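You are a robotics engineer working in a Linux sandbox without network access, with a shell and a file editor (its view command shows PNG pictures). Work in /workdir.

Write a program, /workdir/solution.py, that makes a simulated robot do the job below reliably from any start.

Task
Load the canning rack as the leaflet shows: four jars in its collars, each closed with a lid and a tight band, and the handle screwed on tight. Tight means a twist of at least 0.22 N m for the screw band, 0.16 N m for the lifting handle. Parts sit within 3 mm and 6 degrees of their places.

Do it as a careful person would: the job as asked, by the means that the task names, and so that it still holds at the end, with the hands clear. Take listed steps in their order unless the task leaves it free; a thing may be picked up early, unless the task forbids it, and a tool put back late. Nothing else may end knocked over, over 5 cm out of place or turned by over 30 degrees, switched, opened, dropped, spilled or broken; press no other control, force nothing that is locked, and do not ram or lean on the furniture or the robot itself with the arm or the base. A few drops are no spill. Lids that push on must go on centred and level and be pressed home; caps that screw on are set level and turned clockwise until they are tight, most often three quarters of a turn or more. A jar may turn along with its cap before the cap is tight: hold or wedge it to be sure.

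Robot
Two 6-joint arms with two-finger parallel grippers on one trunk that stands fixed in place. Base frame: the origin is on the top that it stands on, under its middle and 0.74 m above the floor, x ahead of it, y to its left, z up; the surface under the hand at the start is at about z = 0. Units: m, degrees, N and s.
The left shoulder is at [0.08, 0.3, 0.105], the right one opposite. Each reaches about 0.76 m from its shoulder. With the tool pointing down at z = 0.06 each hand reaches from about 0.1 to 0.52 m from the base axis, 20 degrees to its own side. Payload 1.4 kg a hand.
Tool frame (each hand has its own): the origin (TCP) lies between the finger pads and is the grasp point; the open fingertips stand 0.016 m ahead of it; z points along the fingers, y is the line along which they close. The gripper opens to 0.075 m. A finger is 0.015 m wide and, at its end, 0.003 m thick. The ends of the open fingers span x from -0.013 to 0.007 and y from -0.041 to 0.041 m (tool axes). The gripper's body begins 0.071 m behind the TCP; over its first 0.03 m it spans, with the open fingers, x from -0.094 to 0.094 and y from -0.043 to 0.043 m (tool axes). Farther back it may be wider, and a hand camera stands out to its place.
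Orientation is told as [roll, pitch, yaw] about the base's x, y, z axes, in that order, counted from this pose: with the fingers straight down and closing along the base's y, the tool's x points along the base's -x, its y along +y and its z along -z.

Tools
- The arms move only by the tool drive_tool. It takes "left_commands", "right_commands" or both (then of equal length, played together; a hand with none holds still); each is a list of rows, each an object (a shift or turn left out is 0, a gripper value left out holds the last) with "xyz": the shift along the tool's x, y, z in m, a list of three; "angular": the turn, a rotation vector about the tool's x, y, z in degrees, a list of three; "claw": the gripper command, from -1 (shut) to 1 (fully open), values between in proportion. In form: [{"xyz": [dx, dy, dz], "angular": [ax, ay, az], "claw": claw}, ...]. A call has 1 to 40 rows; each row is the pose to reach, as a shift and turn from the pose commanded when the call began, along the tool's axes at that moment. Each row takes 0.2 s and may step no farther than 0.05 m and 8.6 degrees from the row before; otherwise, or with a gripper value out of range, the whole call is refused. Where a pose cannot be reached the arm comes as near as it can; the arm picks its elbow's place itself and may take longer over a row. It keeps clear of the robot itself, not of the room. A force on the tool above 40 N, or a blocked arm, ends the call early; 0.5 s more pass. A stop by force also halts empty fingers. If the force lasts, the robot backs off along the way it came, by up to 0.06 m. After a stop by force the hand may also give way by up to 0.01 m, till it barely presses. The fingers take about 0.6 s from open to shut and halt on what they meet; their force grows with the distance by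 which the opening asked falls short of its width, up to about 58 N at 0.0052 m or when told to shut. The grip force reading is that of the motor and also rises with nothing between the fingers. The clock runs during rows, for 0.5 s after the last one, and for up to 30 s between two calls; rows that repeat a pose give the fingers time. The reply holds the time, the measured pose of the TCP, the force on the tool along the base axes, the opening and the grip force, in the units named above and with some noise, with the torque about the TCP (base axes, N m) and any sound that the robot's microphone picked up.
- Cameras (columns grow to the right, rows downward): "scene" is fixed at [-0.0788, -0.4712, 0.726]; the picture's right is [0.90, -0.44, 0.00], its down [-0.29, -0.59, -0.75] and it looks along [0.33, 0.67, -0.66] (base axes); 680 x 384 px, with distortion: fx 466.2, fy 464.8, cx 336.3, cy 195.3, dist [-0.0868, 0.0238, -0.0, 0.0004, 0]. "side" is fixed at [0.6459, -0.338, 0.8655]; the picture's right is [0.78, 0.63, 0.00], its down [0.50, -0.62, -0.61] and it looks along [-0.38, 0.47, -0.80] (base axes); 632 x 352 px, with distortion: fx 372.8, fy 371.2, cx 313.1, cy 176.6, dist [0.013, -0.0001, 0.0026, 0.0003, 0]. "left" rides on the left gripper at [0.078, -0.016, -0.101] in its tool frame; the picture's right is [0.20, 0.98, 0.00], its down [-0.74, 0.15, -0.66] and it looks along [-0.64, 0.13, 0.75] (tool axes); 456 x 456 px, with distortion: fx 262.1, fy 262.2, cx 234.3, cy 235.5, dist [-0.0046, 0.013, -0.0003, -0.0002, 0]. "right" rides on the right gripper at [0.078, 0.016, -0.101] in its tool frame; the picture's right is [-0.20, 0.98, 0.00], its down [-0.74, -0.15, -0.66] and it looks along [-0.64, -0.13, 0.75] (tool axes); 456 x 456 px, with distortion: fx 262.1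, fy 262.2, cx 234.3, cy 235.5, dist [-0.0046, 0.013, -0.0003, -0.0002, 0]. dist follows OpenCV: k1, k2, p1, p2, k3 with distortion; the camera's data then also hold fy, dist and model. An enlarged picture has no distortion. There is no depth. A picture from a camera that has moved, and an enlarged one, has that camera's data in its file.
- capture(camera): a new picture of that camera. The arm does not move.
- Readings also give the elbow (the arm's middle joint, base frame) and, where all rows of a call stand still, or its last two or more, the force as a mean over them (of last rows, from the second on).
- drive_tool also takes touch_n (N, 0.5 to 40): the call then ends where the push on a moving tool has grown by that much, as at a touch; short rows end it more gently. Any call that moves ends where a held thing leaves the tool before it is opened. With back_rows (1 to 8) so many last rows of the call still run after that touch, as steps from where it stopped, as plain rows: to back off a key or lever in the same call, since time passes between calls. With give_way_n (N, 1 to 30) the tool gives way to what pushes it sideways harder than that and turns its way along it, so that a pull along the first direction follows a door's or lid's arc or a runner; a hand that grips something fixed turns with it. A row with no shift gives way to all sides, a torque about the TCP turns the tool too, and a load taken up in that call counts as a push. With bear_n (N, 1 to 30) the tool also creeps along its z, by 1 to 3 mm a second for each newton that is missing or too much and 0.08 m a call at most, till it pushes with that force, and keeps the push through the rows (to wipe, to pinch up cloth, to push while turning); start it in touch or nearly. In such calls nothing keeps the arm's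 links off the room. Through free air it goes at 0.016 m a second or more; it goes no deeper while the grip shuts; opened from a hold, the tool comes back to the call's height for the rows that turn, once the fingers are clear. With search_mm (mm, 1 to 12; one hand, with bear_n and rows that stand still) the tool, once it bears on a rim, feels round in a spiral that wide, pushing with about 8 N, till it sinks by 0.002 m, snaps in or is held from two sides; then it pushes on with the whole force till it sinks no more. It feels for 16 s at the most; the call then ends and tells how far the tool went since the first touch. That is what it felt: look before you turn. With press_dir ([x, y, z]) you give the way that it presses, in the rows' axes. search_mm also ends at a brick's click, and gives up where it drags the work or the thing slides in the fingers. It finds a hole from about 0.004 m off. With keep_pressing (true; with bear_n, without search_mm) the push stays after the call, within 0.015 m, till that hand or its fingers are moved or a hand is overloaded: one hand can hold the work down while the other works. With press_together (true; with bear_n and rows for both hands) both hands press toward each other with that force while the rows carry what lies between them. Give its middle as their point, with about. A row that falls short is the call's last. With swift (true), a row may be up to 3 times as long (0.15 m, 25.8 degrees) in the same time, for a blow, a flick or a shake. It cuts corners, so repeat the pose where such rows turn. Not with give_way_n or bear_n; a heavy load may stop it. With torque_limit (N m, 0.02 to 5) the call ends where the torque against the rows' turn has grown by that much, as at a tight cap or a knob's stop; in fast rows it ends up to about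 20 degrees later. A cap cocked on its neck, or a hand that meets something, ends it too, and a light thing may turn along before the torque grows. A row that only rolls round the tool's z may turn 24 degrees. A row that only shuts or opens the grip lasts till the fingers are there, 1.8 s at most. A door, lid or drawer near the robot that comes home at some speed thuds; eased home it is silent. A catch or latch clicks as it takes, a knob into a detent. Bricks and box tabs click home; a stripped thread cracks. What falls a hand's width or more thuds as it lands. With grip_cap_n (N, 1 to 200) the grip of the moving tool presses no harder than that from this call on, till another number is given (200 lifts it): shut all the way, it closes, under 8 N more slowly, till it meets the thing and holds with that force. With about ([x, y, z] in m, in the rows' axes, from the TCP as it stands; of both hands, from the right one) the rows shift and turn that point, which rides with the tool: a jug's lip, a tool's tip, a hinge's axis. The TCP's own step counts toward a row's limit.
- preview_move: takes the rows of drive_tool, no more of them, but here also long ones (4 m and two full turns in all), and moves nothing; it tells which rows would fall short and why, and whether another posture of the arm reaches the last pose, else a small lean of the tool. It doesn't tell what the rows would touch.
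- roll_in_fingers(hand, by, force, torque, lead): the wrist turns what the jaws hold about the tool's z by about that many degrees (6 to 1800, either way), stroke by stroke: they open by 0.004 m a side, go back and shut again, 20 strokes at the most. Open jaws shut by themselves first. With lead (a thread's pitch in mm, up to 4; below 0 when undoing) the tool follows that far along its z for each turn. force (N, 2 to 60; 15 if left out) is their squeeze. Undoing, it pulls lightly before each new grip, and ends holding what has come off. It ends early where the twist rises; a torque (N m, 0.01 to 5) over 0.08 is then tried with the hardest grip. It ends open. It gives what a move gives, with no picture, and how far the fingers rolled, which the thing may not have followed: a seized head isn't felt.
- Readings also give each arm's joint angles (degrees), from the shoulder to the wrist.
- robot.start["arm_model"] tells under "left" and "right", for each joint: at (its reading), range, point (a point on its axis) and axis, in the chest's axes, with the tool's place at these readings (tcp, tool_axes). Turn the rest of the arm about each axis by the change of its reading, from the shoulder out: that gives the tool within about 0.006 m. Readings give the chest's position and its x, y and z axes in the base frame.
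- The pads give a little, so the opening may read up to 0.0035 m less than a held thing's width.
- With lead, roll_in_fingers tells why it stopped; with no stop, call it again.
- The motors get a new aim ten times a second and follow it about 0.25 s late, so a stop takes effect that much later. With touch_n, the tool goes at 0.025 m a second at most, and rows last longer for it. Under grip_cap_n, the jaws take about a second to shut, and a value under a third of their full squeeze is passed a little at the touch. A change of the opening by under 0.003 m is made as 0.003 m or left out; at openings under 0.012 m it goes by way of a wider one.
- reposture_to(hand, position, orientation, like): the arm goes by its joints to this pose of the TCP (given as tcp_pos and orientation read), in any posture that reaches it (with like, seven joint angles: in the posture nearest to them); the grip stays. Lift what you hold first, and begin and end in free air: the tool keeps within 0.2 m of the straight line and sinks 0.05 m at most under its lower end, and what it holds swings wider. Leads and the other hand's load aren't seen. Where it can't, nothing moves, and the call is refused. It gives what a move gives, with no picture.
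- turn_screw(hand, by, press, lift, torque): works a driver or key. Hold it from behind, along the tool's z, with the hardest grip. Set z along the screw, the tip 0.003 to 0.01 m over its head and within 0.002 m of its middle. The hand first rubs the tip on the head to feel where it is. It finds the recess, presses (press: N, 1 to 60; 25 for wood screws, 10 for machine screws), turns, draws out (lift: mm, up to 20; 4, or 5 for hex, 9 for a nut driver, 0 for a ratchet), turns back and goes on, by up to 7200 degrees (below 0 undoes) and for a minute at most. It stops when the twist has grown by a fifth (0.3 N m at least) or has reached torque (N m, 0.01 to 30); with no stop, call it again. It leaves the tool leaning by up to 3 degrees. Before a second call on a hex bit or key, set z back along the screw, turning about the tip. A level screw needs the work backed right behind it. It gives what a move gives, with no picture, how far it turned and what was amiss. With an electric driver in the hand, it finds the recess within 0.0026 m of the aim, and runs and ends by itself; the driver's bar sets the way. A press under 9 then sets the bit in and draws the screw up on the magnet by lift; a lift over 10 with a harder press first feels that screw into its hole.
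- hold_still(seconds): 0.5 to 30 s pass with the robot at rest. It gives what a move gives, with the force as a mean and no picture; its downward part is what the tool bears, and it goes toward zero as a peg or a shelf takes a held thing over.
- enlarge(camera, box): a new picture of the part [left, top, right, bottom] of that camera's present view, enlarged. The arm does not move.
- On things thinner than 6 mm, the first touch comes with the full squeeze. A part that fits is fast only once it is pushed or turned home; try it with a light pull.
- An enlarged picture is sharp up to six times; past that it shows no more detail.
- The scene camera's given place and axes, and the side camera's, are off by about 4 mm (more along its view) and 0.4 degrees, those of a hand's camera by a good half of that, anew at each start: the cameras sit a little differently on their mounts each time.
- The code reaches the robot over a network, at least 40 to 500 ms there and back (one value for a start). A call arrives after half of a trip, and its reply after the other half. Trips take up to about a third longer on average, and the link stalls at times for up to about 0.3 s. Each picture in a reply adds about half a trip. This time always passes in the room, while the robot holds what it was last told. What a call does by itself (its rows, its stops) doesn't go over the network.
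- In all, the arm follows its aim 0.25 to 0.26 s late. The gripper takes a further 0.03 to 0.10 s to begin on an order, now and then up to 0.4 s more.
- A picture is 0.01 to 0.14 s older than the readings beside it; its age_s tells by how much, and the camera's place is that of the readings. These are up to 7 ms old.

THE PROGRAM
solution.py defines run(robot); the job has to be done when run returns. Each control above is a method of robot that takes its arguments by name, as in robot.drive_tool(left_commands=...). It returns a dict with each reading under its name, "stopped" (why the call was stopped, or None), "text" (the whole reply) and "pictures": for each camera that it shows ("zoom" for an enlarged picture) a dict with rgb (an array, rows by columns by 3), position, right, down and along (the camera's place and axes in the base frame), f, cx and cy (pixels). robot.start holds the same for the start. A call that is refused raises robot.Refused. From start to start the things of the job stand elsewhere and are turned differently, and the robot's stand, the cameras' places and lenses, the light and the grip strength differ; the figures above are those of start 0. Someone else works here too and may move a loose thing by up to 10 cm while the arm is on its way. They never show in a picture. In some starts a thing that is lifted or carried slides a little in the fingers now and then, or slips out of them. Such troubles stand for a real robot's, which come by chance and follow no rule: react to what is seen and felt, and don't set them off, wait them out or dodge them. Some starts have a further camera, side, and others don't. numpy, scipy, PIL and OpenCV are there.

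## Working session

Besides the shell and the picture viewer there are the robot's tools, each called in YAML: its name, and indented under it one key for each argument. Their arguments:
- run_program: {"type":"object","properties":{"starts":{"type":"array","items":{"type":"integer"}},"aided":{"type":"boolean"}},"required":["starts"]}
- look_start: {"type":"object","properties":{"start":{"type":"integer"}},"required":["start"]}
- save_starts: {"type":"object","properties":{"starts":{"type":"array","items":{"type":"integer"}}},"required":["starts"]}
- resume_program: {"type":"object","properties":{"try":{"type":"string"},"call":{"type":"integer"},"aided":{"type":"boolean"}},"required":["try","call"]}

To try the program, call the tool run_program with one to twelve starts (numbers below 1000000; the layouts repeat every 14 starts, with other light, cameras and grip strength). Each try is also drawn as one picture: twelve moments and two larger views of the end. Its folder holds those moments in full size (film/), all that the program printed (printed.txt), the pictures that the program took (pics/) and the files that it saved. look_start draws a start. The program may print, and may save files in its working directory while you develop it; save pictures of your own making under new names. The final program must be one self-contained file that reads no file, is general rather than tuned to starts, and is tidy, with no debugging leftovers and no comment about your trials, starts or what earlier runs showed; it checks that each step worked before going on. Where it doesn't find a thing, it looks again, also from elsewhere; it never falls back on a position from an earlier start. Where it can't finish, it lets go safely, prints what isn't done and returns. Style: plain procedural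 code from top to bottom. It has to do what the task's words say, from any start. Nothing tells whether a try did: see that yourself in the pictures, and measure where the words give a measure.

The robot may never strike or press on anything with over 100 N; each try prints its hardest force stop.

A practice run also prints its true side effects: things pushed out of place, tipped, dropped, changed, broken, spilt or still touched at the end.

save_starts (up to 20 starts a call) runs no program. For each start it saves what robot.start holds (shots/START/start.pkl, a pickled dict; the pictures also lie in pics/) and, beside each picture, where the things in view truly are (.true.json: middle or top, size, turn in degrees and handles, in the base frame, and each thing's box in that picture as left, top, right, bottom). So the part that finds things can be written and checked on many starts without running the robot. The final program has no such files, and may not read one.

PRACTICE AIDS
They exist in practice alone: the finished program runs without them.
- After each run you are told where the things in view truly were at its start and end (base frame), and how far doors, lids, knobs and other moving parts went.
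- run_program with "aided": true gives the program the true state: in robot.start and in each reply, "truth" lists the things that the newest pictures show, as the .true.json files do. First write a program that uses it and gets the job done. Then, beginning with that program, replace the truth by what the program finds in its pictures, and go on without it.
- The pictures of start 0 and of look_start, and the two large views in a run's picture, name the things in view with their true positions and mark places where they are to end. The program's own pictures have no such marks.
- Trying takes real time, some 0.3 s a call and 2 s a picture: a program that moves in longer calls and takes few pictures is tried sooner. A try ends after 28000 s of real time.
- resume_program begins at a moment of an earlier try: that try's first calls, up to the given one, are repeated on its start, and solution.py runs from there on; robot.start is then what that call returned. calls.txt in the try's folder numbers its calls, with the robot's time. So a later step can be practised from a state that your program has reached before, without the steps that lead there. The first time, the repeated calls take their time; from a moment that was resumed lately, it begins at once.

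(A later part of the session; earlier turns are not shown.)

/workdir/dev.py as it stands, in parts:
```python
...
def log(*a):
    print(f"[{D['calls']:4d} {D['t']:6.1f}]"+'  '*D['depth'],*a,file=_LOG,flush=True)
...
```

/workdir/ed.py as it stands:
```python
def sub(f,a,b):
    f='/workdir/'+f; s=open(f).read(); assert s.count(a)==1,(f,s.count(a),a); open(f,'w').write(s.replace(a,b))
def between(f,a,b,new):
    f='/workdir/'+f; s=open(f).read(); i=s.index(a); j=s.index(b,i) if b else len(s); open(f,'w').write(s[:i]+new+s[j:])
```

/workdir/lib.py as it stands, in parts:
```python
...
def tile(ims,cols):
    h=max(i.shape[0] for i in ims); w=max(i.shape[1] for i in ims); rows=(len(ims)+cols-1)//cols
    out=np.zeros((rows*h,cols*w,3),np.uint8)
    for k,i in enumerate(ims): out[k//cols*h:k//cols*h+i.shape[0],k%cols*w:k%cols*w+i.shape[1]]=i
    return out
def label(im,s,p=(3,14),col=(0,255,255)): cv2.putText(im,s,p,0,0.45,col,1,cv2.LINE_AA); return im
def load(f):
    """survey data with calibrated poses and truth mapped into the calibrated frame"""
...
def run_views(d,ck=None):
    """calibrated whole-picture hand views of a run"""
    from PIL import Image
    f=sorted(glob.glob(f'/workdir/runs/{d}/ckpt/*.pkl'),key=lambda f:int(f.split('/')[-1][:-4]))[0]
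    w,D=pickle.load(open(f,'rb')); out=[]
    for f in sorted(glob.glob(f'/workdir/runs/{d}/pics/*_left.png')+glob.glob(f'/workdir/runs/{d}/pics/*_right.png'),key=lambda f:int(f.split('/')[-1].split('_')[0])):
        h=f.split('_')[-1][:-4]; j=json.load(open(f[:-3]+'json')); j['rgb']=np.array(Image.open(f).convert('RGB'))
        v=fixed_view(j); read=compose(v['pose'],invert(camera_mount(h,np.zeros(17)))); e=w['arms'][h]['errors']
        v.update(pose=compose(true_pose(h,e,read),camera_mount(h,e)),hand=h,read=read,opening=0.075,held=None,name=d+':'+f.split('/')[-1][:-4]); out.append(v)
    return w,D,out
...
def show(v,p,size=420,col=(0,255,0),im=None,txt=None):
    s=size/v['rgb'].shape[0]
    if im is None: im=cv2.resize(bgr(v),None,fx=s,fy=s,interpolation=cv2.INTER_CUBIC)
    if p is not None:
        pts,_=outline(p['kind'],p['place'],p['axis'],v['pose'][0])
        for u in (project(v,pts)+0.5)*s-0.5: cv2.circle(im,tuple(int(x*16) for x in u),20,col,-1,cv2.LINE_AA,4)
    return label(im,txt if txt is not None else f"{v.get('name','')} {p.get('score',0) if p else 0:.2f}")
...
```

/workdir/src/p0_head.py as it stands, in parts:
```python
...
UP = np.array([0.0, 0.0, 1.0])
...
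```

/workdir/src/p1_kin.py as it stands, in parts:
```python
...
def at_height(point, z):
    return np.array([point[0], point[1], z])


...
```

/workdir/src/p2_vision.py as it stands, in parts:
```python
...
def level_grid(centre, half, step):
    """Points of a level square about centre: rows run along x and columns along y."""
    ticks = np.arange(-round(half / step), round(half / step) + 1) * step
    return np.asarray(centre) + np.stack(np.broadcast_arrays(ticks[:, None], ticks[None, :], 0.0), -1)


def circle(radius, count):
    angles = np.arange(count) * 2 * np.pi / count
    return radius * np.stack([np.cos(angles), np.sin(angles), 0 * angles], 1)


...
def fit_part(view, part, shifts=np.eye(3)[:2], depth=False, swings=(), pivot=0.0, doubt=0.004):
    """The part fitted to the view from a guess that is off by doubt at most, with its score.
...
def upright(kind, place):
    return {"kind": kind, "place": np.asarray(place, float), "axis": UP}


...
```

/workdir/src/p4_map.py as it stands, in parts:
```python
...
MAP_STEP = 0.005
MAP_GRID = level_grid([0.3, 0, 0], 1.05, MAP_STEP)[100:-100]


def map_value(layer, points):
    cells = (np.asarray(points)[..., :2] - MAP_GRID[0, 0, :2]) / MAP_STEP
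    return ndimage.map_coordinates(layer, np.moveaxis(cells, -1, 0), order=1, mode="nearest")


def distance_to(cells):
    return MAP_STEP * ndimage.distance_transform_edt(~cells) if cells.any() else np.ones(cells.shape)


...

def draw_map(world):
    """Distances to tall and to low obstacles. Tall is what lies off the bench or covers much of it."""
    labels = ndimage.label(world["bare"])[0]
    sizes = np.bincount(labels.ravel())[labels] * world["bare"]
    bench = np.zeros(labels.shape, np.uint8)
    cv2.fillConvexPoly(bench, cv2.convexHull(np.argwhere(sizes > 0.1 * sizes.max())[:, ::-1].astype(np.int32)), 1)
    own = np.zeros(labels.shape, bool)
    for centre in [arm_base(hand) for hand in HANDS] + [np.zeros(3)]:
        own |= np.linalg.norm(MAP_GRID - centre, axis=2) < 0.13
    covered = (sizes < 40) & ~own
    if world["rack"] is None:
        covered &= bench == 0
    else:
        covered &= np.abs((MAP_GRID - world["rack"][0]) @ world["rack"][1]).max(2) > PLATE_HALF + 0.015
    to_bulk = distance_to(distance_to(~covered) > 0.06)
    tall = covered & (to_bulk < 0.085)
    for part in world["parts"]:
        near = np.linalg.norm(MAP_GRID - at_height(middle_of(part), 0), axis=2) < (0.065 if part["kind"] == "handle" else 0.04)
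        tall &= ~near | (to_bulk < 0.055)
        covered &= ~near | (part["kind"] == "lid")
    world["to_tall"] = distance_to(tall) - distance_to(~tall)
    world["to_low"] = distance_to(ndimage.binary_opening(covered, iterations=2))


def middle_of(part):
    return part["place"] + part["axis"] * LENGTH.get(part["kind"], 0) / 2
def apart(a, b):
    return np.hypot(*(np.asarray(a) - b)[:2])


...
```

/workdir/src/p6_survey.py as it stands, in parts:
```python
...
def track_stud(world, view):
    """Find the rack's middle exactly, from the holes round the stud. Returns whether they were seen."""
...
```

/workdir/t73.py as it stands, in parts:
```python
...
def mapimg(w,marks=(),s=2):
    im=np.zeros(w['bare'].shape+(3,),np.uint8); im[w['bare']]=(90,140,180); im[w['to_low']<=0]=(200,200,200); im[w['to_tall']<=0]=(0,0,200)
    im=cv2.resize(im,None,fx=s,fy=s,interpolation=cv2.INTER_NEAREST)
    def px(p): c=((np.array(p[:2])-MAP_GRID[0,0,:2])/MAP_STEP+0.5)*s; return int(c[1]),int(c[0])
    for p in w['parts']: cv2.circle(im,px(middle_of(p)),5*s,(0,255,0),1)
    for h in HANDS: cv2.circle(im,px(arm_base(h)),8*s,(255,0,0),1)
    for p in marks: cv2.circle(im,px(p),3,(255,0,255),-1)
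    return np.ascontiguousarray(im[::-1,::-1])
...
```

```bash
cd /workdir; cat > t75.py <<'E'
import pickle,glob,sys,re,numpy as np
rows=[]
for d in sorted(glob.glob('runs/0[34]*_start*')):
    if not d[5:8] in ('036','037','038','040'): continue
    try: L=open(d+'/log.txt').read().split('\n')
    except: continue
    for i,l in enumerate(L):
        if re.search(r'sits (True|False)',l) and 'fit lid' in L[i-1]:
            n=int(L[i-1][1:5]); fs=glob.glob(f'{d}/views/{n:04d}_fit.pkl')
            if not fs: continue
            v=pickle.load(open(fs[0],'rb')); p=v['part']['place']
            def near(n):
                c=[t for t in v['truth'] if t['name'].startswith(n)]
                return min(c,key=lambda t:np.linalg.norm((v['T'][0]+v['T'][1]@np.array(t['centre'])-p)[:2])) if c else None
            if v['T'] is None: continue
            j,li=near('curr'),near('seal')
            jar=[re.search(r'fit jar@\[(.*?)\]',x) for x in L[max(i-14,0):i]]; jar=[x for x in jar if x]
            jp=np.array([float(x) for x in jar[-1].group(1).split()]) if jar else np.zeros(3)
            off=np.array(li['centre'])-j['centre']
            print(d[5:],n,l.split()[-1],'true off',(off[:2]*1000).round(),'z',li['centre'][2],'tilt',li['tilt'],'| seen',(p*1000-jp)[:2].round(1),round(p[2]*1000,1),round(v['part']['score'],2))
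E
python3 t75.py
```

```text
036_start11 207 True true off [0. 0.] z 0.068 tilt 0 | seen [-0.3  0.8] 65.6 0.69
036_start11 385 True true off [1. 0.] z 0.068 tilt 0 | seen [0.5 0.5] 65.4 0.72
036_start11 456 True true off [ 0. -1.] z 0.068 tilt 0 | seen [ 1.5 -1.5] 65.3 0.78
036_start11 481 True true off [-1.  0.] z 0.068 tilt 0 | seen [-0.8 -0.1] 66.2 0.77
036_start6 196 True true off [ 0. -1.] z 0.068 tilt 0 | seen [ 2.5 -0.4] 66.4 0.72
036_start6 221 True true off [0. 0.] z 0.068 tilt 0 | seen [-0.6  0.4] 66.5 0.67
036_start6 242 True true off [0. 0.] z 0.068 tilt 0 | seen [-0.1 -0.3] 66.3 0.74
036_start6 280 True true off [1. 0.] z 0.068 tilt 0 | seen [ 2.1 -0.6] 65.5 0.72
036_start9 245 True true off [1. 0.] z 0.068 tilt 0 | seen [0.9 0. ] 65.3 0.69
036_start9 267 True true off [1. 0.] z 0.068 tilt 0 | seen [ 0.4 -0.4] 66.1 0.71
036_start9 293 True true off [-1.  1.] z 0.068 tilt 0 | seen [-1.7 -0.1] 66.7 0.65
036_start9 318 True true off [1. 0.] z 0.068 tilt 0 | seen [0.7 0.3] 66.0 0.68
040_start14 214 True true off [0. 1.] z 0.068 tilt 0 | seen [0.3 1.4] 67.1 0.66
040_start14 241 False true off [0. 0.] z 0.068 tilt 0 | seen [0.4 3. ] 65.9 0.75
040_start14 406 True true off [ 0. -1.] z 0.068 tilt 0 | seen [0.1 0. ] 65.1 0.78
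040_start14 517 True true off [0. 0.] z 0.068 tilt 0 | seen [-0.6  0.5] 65.5 0.74
040_start15 210 True true off [ 0. -1.] z 0.068 tilt 0 | seen [-0.6  0.1] 66.1 0.71
040_start15 234 True true off [0. 0.] z 0.068 tilt 0 | seen [-0.5 -0.1] 66.6 0.75
040_start15 259 True true off [-1.  0.] z 0.068 tilt 0 | seen [-0.8  0.1] 66.0 0.71
040_start15 289 True true off [0. 1.] z 0.068 tilt 0 | seen [-0.9  0.5] 66.1 0.77
040_start16 198 True true off [0. 0.] z 0.068 tilt 0 | seen [-0.1 -0.5] 66.8 0.55
040_start16 222 True true off [0. 0.] z 0.068 tilt 0 | seen [-0.2 -0.9] 66.0 0.7
040_start16 247 True true off [-1.  0.] z 0.068 tilt 0 | seen [ 0.1 -0.8] 66.1 0.69
040_start16 273 True true off [0. 0.] z 0.068 tilt 0 | seen [-0.1  0.7] 65.1 0.76
040_start17 201 True true off [0. 0.] z 0.068 tilt 0 | seen [-0.2 -0.2] 65.8 0.68
040_start17 225 True true off [1. 0.] z 0.068 tilt 0 | seen [ 0.2 -0.6] 65.9 0.74
040_start17 247 True true off [0. 0.] z 0.068 tilt 0 | seen [0.4 0. ] 65.5 0.72
040_start17 273 True true off [0. 0.] z 0.068 tilt 0 | seen [-0.4 -0.2] 66.1 0.79
040_start18 230 True true off [ 0. -1.] z 0.068 tilt 0 | seen [-0.1  0.3] 66.0 0.68
040_start18 252 True true off [0. 0.] z 0.068 tilt 0 | seen [-0.2  0.3] 66.0 0.74
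040_start18 279 True true off [-1.  0.] z 0.068 tilt 0 | seen [-0.8 -2.1] 66.1 0.78
040_start18 308 True true off [ 1. -1.] z 0.068 tilt 0 | seen [-0.2  0.6] 65.7 0.69
040_start19 218 True true off [0. 0.] z 0.068 tilt 0 | seen [-1.2  0.2] 66.2 0.77
040_start19 242 True true off [0. 0.] z 0.068 tilt 0 | seen [-0.  -0.4] 65.3 0.75
040_start19 269 True true off [0. 1.] z 0.068 tilt 0 | seen [0.6 0.9] 66.0 0.71
040_start19 298 True true off [-1.  0.] z 0.068 tilt 0 | seen [-0.4 -1. ] 65.4 0.68
040_start20 211 True true off [ 1. -1.] z 0.068 tilt 0 | seen [ 1.2 -1.4] 66.6 0.66
040_start20 239 True true off [ 1. -1.] z 0.068 tilt 0 | seen [ 0.2 -0.4] 66.1 0.68
040_start20 266 True true off [-1.  0.] z 0.068 tilt 0 | seen [-1.7 -1. ] 66.5 0.72
040_start20 295 True true off [0. 0.] z 0.068 tilt 0 | seen [-0.6 -1.1] 65.7 0.75
040_start21 209 True true off [0. 1.] z 0.068 tilt 0 | seen [0.9 0.7] 66.1 0.62
040_start21 236 True true off [0. 0.] z 0.068 tilt 0 | seen [-0.5  0. ] 66.2 0.73
040_start21 261 True true off [ 1. -1.] z 0.068 tilt 0 | seen [ 0.2 -0.1] 66.1 0.75
040_start21 288 True true off [0. 0.] z 0.068 tilt 0 | seen [0.1 0.3] 66.2 0.74
040_start22 211 True true off [ 0. -1.] z 0.068 tilt 0 | seen [-0.1  0.5] 67.1 0.71
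040_start22 237 True true off [1. 0.] z 0.068 tilt 0 | seen [0.8 0.2] 66.0 0.72
040_start22 265 True true off [ 3. -3.] z 0.069 tilt 5 | seen [ 1.6 -0.9] 69.9 0.59
040_start22 288 True true off [0. 0.] z 0.068 tilt 0 | seen [ 0.  -0.3] 66.6 0.74
040_start26 210 True true off [-1.  0.] z 0.068 tilt 0 | seen [-1.8 -0.4] 65.7 0.68
040_start26 238 True true off [-1.  0.] z 0.068 tilt 0 | seen [0.8 0.9] 65.7 0.74
040_start26 266 True true off [0. 0.] z 0.068 tilt 0 | seen [-0.7 -1.2] 66.8 0.68
040_start26 290 True true off [1. 0.] z 0.068 tilt 0 | seen [2.2 1.5] 66.0 0.62
040_start27 222 True true off [0. 0.] z 0.068 tilt 0 | seen [-0.6 -1. ] 66.0 0.67
040_start27 248 True true off [0. 1.] z 0.068 tilt 0 | seen [-0.4 -1.2] 66.0 0.67
040_start27 272 True true off [-1.  0.] z 0.068 tilt 0 | seen [-2.4  1.4] 66.4 0.68
040_start27 296 True true off [0. 1.] z 0.068 tilt 0 | seen [1.4 1.7] 65.6 0.59
```

```bash
cd /workdir; cat > t76.py <<'E'
from lib import *
ims=[]
for n in (698,705,712,719,727,737,747,753):
    f=glob.glob(f'runs/040_start26/views/{n:04d}_fit.pkl')
    if not f: continue
    v=pickle.load(open(f[0],'rb')); v['rgb']=v['rgb'].astype(np.float32); v['name']=str(n)
    ims.append(show(v,v['part'],380))
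cv2.imwrite('tmp/a.png',tile(ims,4))
E
python3 t76.py; for d in runs/040_start*; do echo -n "${d: -2} "; sed -n '/put_on_stud True/,$p' $d/log.txt | grep "fit handle" | sed -E 's/.*sc ([0-9.]+) .*err \[([^]]*)\].*/\1(\2)/' | tr -s ' ' | tr '\n' ' '; echo; done
```

```text
14 
15 0.52(-0. -1.2 0. ) 0.41( 0.1 -0.8 -0.2) 0.39( 0. -0.8 -1.4) 0.39( 0. -0.3 -1.9) 0.38(-0. -0.9 -1.1) 0.47(-0.2 0.2 -0.7) 
16 0.36( 0.3 0.3 -1.7) 0.38(-0.5 0.6 -1.6) 0.38(-0.5 0.5 -2.6) 0.35(-0.8 1. -4.1) 0.41(-0.7 1.1 -3.4) 0.43( 0.2 -0.2 -0.7) 
17 0.34(-1.1 0.6 -2.4) 0.41( 0.3 -1.5 1.2) 0.33(-0. 0.5 -2.2) 0.37(-0.3 0.5 -2.1) 0.41( 0. -0.6 -1.1) 0.47(-0.3 0.4 -0.7) 
18 0.39( 0.4 -0.1 -1. ) 0.36( 0.4 0.2 -0.9) 0.35(-0.3 0.3 -2.1) 0.33( 0.2 1. -2.2) 0.34( 0.4 0.2 -1.1) 0.35( 0.1 1.1 -2.7) 
19 0.46(-0.6 -0.3 -1.1) 0.37(-1.2 -0.2 -1.7) 0.29(-2.5 -0.4 -3.5) 0.32(-1.5 -0.2 -2.7) 0.38(-0.4 -0.2 -1.1) 0.39(-1.8 -0.2 -2.1) 
20 0.31(-1.3 0.2 -0.8) 0.39(-0.9 0.5 -0.7) 0.35(-1. -0.2 -1.6) 0.29(-1.3 0.4 -1.5) 0.38(-1. 0. -1.1) 0.35(-1.4 -0.7 -0.1) 0.36(-1.2 0.9 -2.7) 
21 0.41( 0.8 -0.4 -0.4) 0.35( 0.3 -0.8 -1.3) 0.38( 0.5 -0.7 -1.2) 0.38( 0.1 -1. -1.1) 0.36( 0.1 -0.5 -1. ) 0.41(-0. -1.2 -0.1) 0.44(-0.1 -1.1 -0.1) 
22 0.40(-1.4 1. -0.9) 0.38(-0.6 1. -0.8) 0.32(-0. 1.5 -2.3) 0.34(-0.5 1.4 -2.1) 0.34(-0.8 1.9 -3. ) 0.43(-1.4 0.7 -0.7) 
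24 
26 0.41( 1.6 1. -1.4) 0.38( 1.3 1.3 -1.3) 0.32( 2.7 5.9 -5.2) 0.36( 1.2 1.6 -2.9) 0.27( 7. 6.7 -2.1) 0.27(14.7 8.5 3.3) 0.43( 0.6 -1. 2.5) 0.44( 0.9 1. -0.8) 0.42( 0.9 1.1 -0.4) 
27 0.38(-0.6 0. -0.7) 0.35(-0.3 0.3 -0.9) 0.27( 0.7 2.4 -3.6) 0.30(-0.4 0.4 -2.1) 0.33(-0.4 0.3 -1.8) 0.39(-1.2 -0.9 -0.1) 0.36(-1.1 0.6 -2.3) 
```

View /workdir/tmp/a.png

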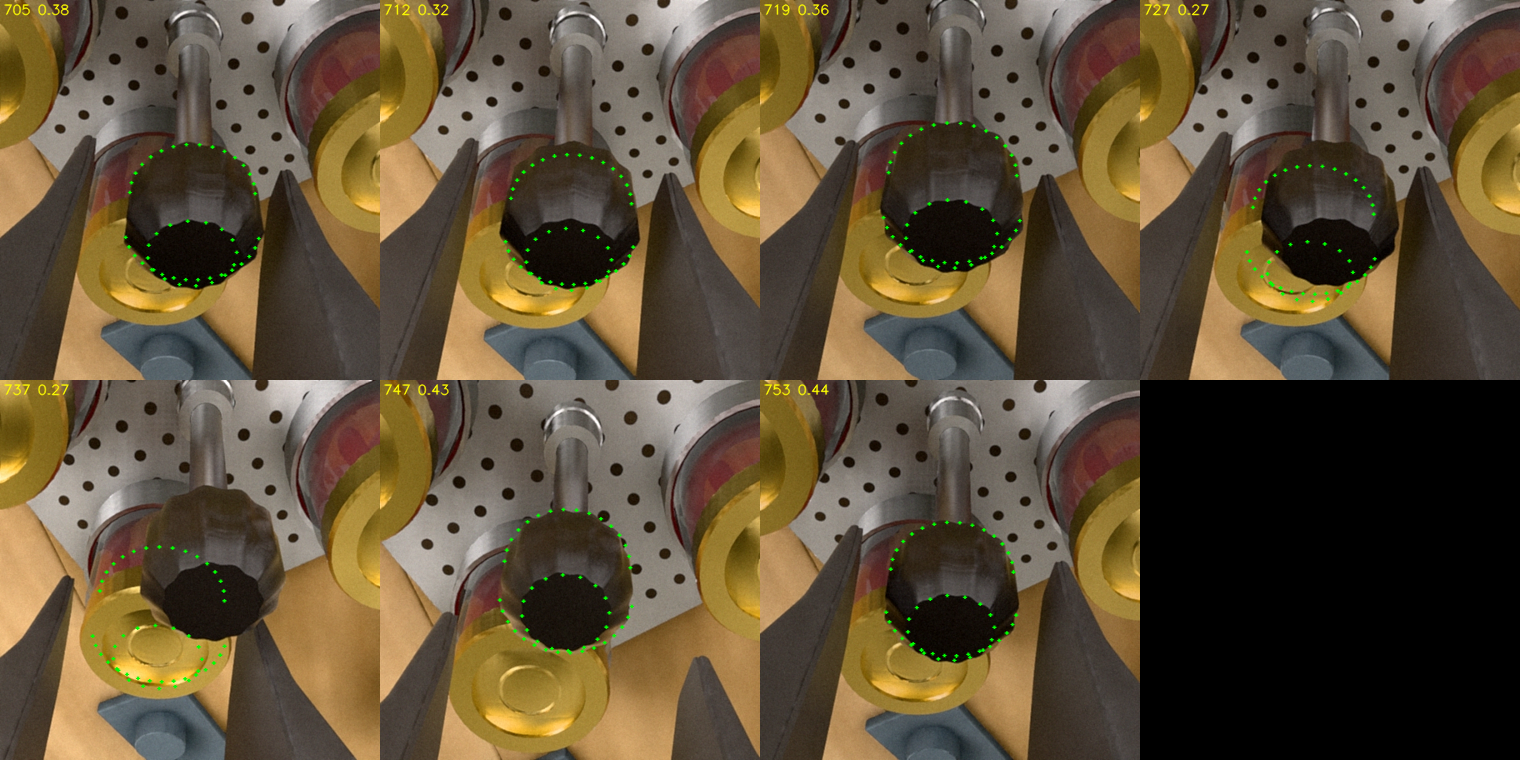

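```bash
cd /workdir; cat > t77.py <<'E'
from lib import *
import re
rng=np.random.default_rng(0); res={k:[] for k in 'abcd'}
for d in sorted(glob.glob('runs/040_start*')):
    L=open(d+'/log.txt').read()
    if 'put_on_stud True' not in L: continue
    w=pickle.load(open(sorted(glob.glob(d+'/ckpt/*.pkl'),key=lambda f:int(f.split('/')[-1][:-4]))[-1],'rb'))[0]
    for l in L[L.index('put_on_stud True'):].split('\n'):
        if 'fit handle' not in l: continue
        v=pickle.load(open(f"{d}/views/{int(l[1:5]):04d}_fit.pkl",'rb')); v['rgb']=v['rgb'].astype(np.float32)
        t=[t for t in v['truth'] if 'lifting' in t['name']][0]; c=v['T'][0]+v['T'][1]@np.array(t['centre'])-UP*0.055
        g=c+rng.normal(size=3)*[.0015,.0015,.0007]; out=[]
        for k,kind in zip('abc',('knob','socket','handle')):
            p=fit_part(v,upright(kind,g)); res[k].append([*(p['place']-c)[:2]*1000,p['score']]); out.append(np.round(res[k][-1],2))
        ww={'rack':(at_height(g,0),w['rack'][1])}; ok=track_stud(ww,v); res['d'].append([*(ww['rack'][0]-c)[:2]*1000,ok]); out.append(np.round(res['d'][-1],2))
        if d.endswith(('26','27')): print(d[-2:],l[:5],*out)
for k,r in res.items():
    r=np.array(r); e=np.hypot(r[:,0],r[:,1]); print(k,len(e),'median',np.median(e).round(2),'top',np.sort(e)[-4:].round(1),'score',np.sort(r[:,2])[:4].round(2),np.median(r[:,2]).round(2))
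E
python3 t77.py
```

```text
26 [ 697 [1.32 0.5  0.46] [1.07 0.13 0.4 ] [ 0.63 -1.19  0.28] [ 0.95 -0.23  1.  ]
26 [ 705 [1.23 1.11 0.39] [0.98 0.55 0.55] [ 0.67 -0.02  0.34] [ 0.95 -0.08  1.  ]
26 [ 712 [0.95 0.59 0.48] [1.01 0.22 0.52] [0.95 0.59 0.28] [ 0.89 -0.01  1.  ]
26 [ 719 [0.28 0.08 0.47] [ 0.28 -0.23  0.4 ] [-0.35 -2.92  0.19] [ 0.55 -0.27  1.  ]
26 [ 727 [ 0.7  -0.54  0.39] [ 0.89 -0.35  0.49] [-0.05 -3.35  0.34] [1.08 0.21 1.  ]
26 [ 737 [1.24 0.32 0.41] [1.3  0.   0.44] [ 1.18 -1.12  0.24] [ 1.21 -0.38  1.  ]
26 [ 747 [ 0.85 -0.06  0.45] [ 0.97 -0.19  0.58] [ 0.91 -0.25  0.33] [ 0.92 -0.05  1.  ]
26 [ 753 [0.76 0.19 0.46] [0.82 0.25 0.51] [0.76 0.19 0.34] [0.96 0.03 1.  ]
26 [ 762 [1.11 1.4  0.39] [1.17 0.77 0.49] [0.98 0.96 0.33] [0.87 0.23 1.  ]
27 [ 634 [-0.58 -0.4   0.39] [-0.89 -0.46  0.65] [-0.83 -0.4   0.39] [-1.05 -0.76  1.  ]
27 [ 642 [-0.62 -0.69  0.39] [-0.87 -0.69  0.52] [-1.18 -2.13  0.29] [-0.95 -0.79  1.  ]
27 [ 650 [-0.11 -0.47  0.39] [-0.24 -0.41  0.62] [-0.18 -0.16  0.38] [-0.35 -0.26  1.  ]
27 [ 658 [-1.03 -1.29  0.35] [-1.15 -0.98  0.62] [-1.09 -0.73  0.4 ] [-1.24 -0.87  1.  ]
27 [ 666 [-0.71 -0.29  0.35] [-0.9  -0.48  0.59] [-2.15 -5.73  0.28] [-1.02 -0.86  1.  ]
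27 [ 674 [-1.24 -0.7   0.39] [-1.43 -0.64  0.65] [-1.37 -0.39  0.37] [-1.57 -0.85  1.  ]
27 [ 682 [-1.41 -0.55  0.48] [-0.16 -5.36  0.15] [ 0.53 -5.42  0.16] [-1.88 -1.04  1.  ]
a 66 median 1.18 top [1.9 2.1 2.4 2.7] score [0.3  0.33 0.34 0.35] 0.41
b 66 median 1.07 top [2.1 3.7 4.2 5.4] score [0.15 0.31 0.32 0.4 ] 0.54
c 66 median 1.48 top [3.8 3.9 5.4 6.1] score [0.16 0.16 0.18 0.19] 0.34
d 66 median 1.1 top [1.8 1.8 1.8 2.1] score [1. 1. 1. 1.] 1.0
```

```bash
cd /workdir; cp -r src tmp/src_040; cat > e1.py <<'E'
from ed import *
# --- pots and side walls
sub('src/p4_map.py','''def draw_map(world):
    """Distances to tall and to low obstacles. Tall is what lies off the bench or covers much of it."""
''','''def find_pots(depth):
    """Posts for the pots, whose rims overhang the round patches that they cover; depth is the way to bare bench."""
    inside = (depth > 0.075) & (depth < 0.115)
    middles, radii = MAP_GRID[inside], depth[inside]
    roundness = (map_value(depth, middles[:, None] + circle(1, 36) * radii[:, None, None]) < 0.008).mean(1)
    pots = []
    for k in np.argsort(-roundness)[:(roundness > 0.38).sum()]:
        if all(apart(pot[:2], middles[k, :2]) > 0.1 for pot in pots):
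            pots.append([*middles[k, :2], radii[k] + POT_OVERHANG, POT_HEIGHT])
    return pots


def draw_map(world):
    """Distances to tall and to low obstacles. Tall is what lies off the bench or covers much of it."""
''')
sub('src/p4_map.py','''    to_bulk = distance_to(distance_to(~covered) > 0.06)
''','''    depth = distance_to(~covered)
    to_bulk = distance_to(depth > 0.06)
''')
sub('src/p4_map.py','''    world["to_low"] = distance_to(ndimage.binary_opening(covered, iterations=2))
''','''    world["to_low"] = distance_to(ndimage.binary_opening(covered, iterations=2))
    world["pots"] = find_pots(depth)
    world["walls"] = MAP_GRID[bench > 0, 1].min() - WALL_GAP, MAP_GRID[bench > 0, 1].max() + WALL_GAP
''')
sub('src/p4_map.py','''MAP_GRID = level_grid([0.3, 0, 0], 1.05, MAP_STEP)[100:-100]
''','''MAP_GRID = level_grid([0.3, 0, 0], 1.05, MAP_STEP)[100:-100]
POT_OVERHANG, POT_HEIGHT = 0.025, 0.17
WALL_GAP = 0.065  # a wall may stand this far beyond either end of the bench
''')
E
python3 e1.py; cat > t78.py <<'E'
from lib import *
from t73 import mapimg
ims=[]
T={}
for s in range(34):
    for f in glob.glob(f'shots/{s}/pics/*.true.json'):
        j=json.load(open(f)); k=[v for v in j.values() if isinstance(v,list)][0]
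        for t in k:
            if 'pot' in t['name'] or 'crock' in t['name']: T.setdefault(s%14,{})[t['name'][:6]]=(t['centre'][:2],t['size'][1]/2)
import time
for d in sorted(glob.glob('runs/040_start*'))+glob.glob('runs/036_start*'):
    fs=sorted(glob.glob(d+'/ckpt/*.pkl'),key=lambda f:int(f.split('/')[-1][:-4]))
    if not fs: continue
    for f in (fs[0],fs[-1]):
        w,D=pickle.load(open(f,'rb')); t0=time.time(); draw_map(w); s=int(d.split('start')[1])
        out=[]
        for p in w['pots']:
            m=[(np.hypot(p[0]-D['T'][0][0]-c[0],p[1]-D['T'][0][1]-c[1]),c,r) for c,r in T.get(s%14,{}).values()]
            m=min(m) if m else None
            out.append(f"{np.round(p[:3],3)}"+(f" d {m[0]:.3f} dx {p[0]-D['T'][0][0]-m[1][0]:.3f} R {m[2]}" if m and m[0]<0.06 else ' ???'))
        print(s,s%14,np.round(w['walls'],3),out, len(T.get(s%14,{})),round(time.time()-t0,2))
E
python3 t78.py
```

```text
14 0 [-0.55  0.94] ['[ 0.57  -0.31   0.119] d 0.014 dx -0.012 R 0.121'] 1 0.13
14 0 [-0.55  0.94] ['[ 0.57  -0.31   0.115] d 0.014 dx -0.012 R 0.121'] 1 0.1
15 1 [-0.54  0.96] ['[ 0.575 -0.31   0.11 ] d 0.010 dx -0.009 R 0.121'] 1 0.12
15 1 [-0.54  0.96] ['[ 0.575 -0.31   0.11 ] d 0.010 dx -0.009 R 0.121'] 1 0.07
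16 2 [-0.975  0.54 ] [] 1 0.12
16 2 [-0.975  0.54 ] [] 1 0.08
17 3 [-0.495  0.995] ['[ 0.59  -0.245  0.124] d 0.006 dx 0.005 R 0.121'] 1 0.12
17 3 [-0.495  0.995] ['[ 0.575 -0.245  0.113] d 0.010 dx -0.010 R 0.121'] 1 0.08
18 4 [-0.54   0.945] ['[ 0.565 -0.3    0.115] d 0.008 dx -0.008 R 0.121'] 1 0.13
18 4 [-0.54   0.945] ['[ 0.565 -0.305  0.111] d 0.010 dx -0.008 R 0.121'] 1 0.08
19 5 [-0.855  0.645] [] 0 0.11
19 5 [-0.855  0.645] [] 0 0.08
20 6 [-0.65   0.845] ['[ 0.54  -0.385  0.115] ???'] 0 0.12
20 6 [-0.65   0.845] [] 0 0.08
21 7 [-0.645  0.845] ['[0.62  0.595 0.119] ???'] 1 0.12
21 7 [-0.645  0.845] ['[0.62  0.595 0.119] ???'] 1 0.08
22 8 [-0.645  0.845] ['[ 0.59  -0.405  0.118] d 0.007 dx -0.003 R 0.121', '[0.595 0.59  0.106] ???'] 1 0.12
22 8 [-0.645  0.845] ['[0.595 0.59  0.106] ???'] 1 0.08
24 10 [-1.035  0.445] [] 1 0.12
24 10 [-1.035  0.445] [] 1 0.11
26 12 [-0.645  0.85 ] [] 0 0.12
26 12 [-0.645  0.85 ] ['[ 0.57  -0.395  0.116] ???'] 0 0.08
27 13 [-0.745  0.75 ] ['[0.605 0.5   0.125] ???'] 0 0.12
27 13 [-0.745  0.75 ] ['[0.605 0.5   0.125] ???'] 0 0.08
9 9 [-0.495  0.995] ['[ 0.565 -0.25   0.114] d 0.015 dx -0.015 R 0.121'] 1 0.12
9 9 [-0.495  0.995] ['[ 0.56  -0.25   0.111] d 0.020 dx -0.020 R 0.121', '[0.575 0.745 0.1  ] ???'] 1 0.08
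11 11 [-0.545  0.945] ['[ 0.565 -0.31   0.108] d 0.016 dx -0.013 R 0.121'] 1 0.12
11 11 [-0.545  0.945] ['[ 0.565 -0.31   0.108] d 0.016 dx -0.013 R 0.121'] 1 0.08
6 6 [-0.645  0.845] ['[ 0.545 -0.39   0.121] ???'] 0 0.12
6 6 [-0.645  0.845] ['[ 0.535 -0.385  0.112] ???', '[0.595 0.59  0.117] ???'] 0 0.09
7 7 [-0.645  0.845] ['[0.61  0.595 0.121] ???'] 1 0.11
7 7 [-0.65   0.845] ['[ 0.585 -0.42   0.103] d 0.024 dx -0.005 R 0.121', '[0.605 0.595 0.112] ???'] 1 0.11
```

```bash
cd /workdir; cat > t79.py <<'E'
from lib import *
from t73 import mapimg
T={}
for s in range(34):
    for f in glob.glob(f'shots/{s}/pics/*.true.json'):
        j=json.load(open(f)); k=[v for v in j.values() if isinstance(v,list)][0]
        for t in k:
            if 'pot' in t['name'] or 'crock' in t['name']: T.setdefault(s%14,{})[t['name'][:6]]=(t['centre'][:2],t['size'][1]/2)
ims=[]
for d in sorted(glob.glob('runs/040_start*')):
    fs=sorted(glob.glob(d+'/ckpt/*.pkl'),key=lambda f:int(f.split('/')[-1][:-4]))
    w,D=pickle.load(open(fs[-1],'rb')); draw_map(w); s=int(d.split('start')[1])
    w['parts']=pickle.load(open(fs[0],'rb'))[0]['parts']
    im=mapimg(w); H,W=im.shape[:2]
    def px(p): c=((np.array(p[:2])-MAP_GRID[0,0,:2])/MAP_STEP+0.5)*2; return int(W-c[1]),int(H-c[0])
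    for c,r in T.get(s%14,{}).values(): cv2.circle(im,px(np.array(c)+D['T'][0][:2]),int(r/MAP_STEP*2),(255,255,255),1)
    for p in w['pots']: cv2.circle(im,px(p),int(p[2]/MAP_STEP*2),(0,255,255),1)
    ims.append(label(im[20:300,30:-30].copy(),str(s)))
cv2.imwrite('tmp/a.png',tile(ims,2))
E
python3 t79.py
```

```text
(no output)
```

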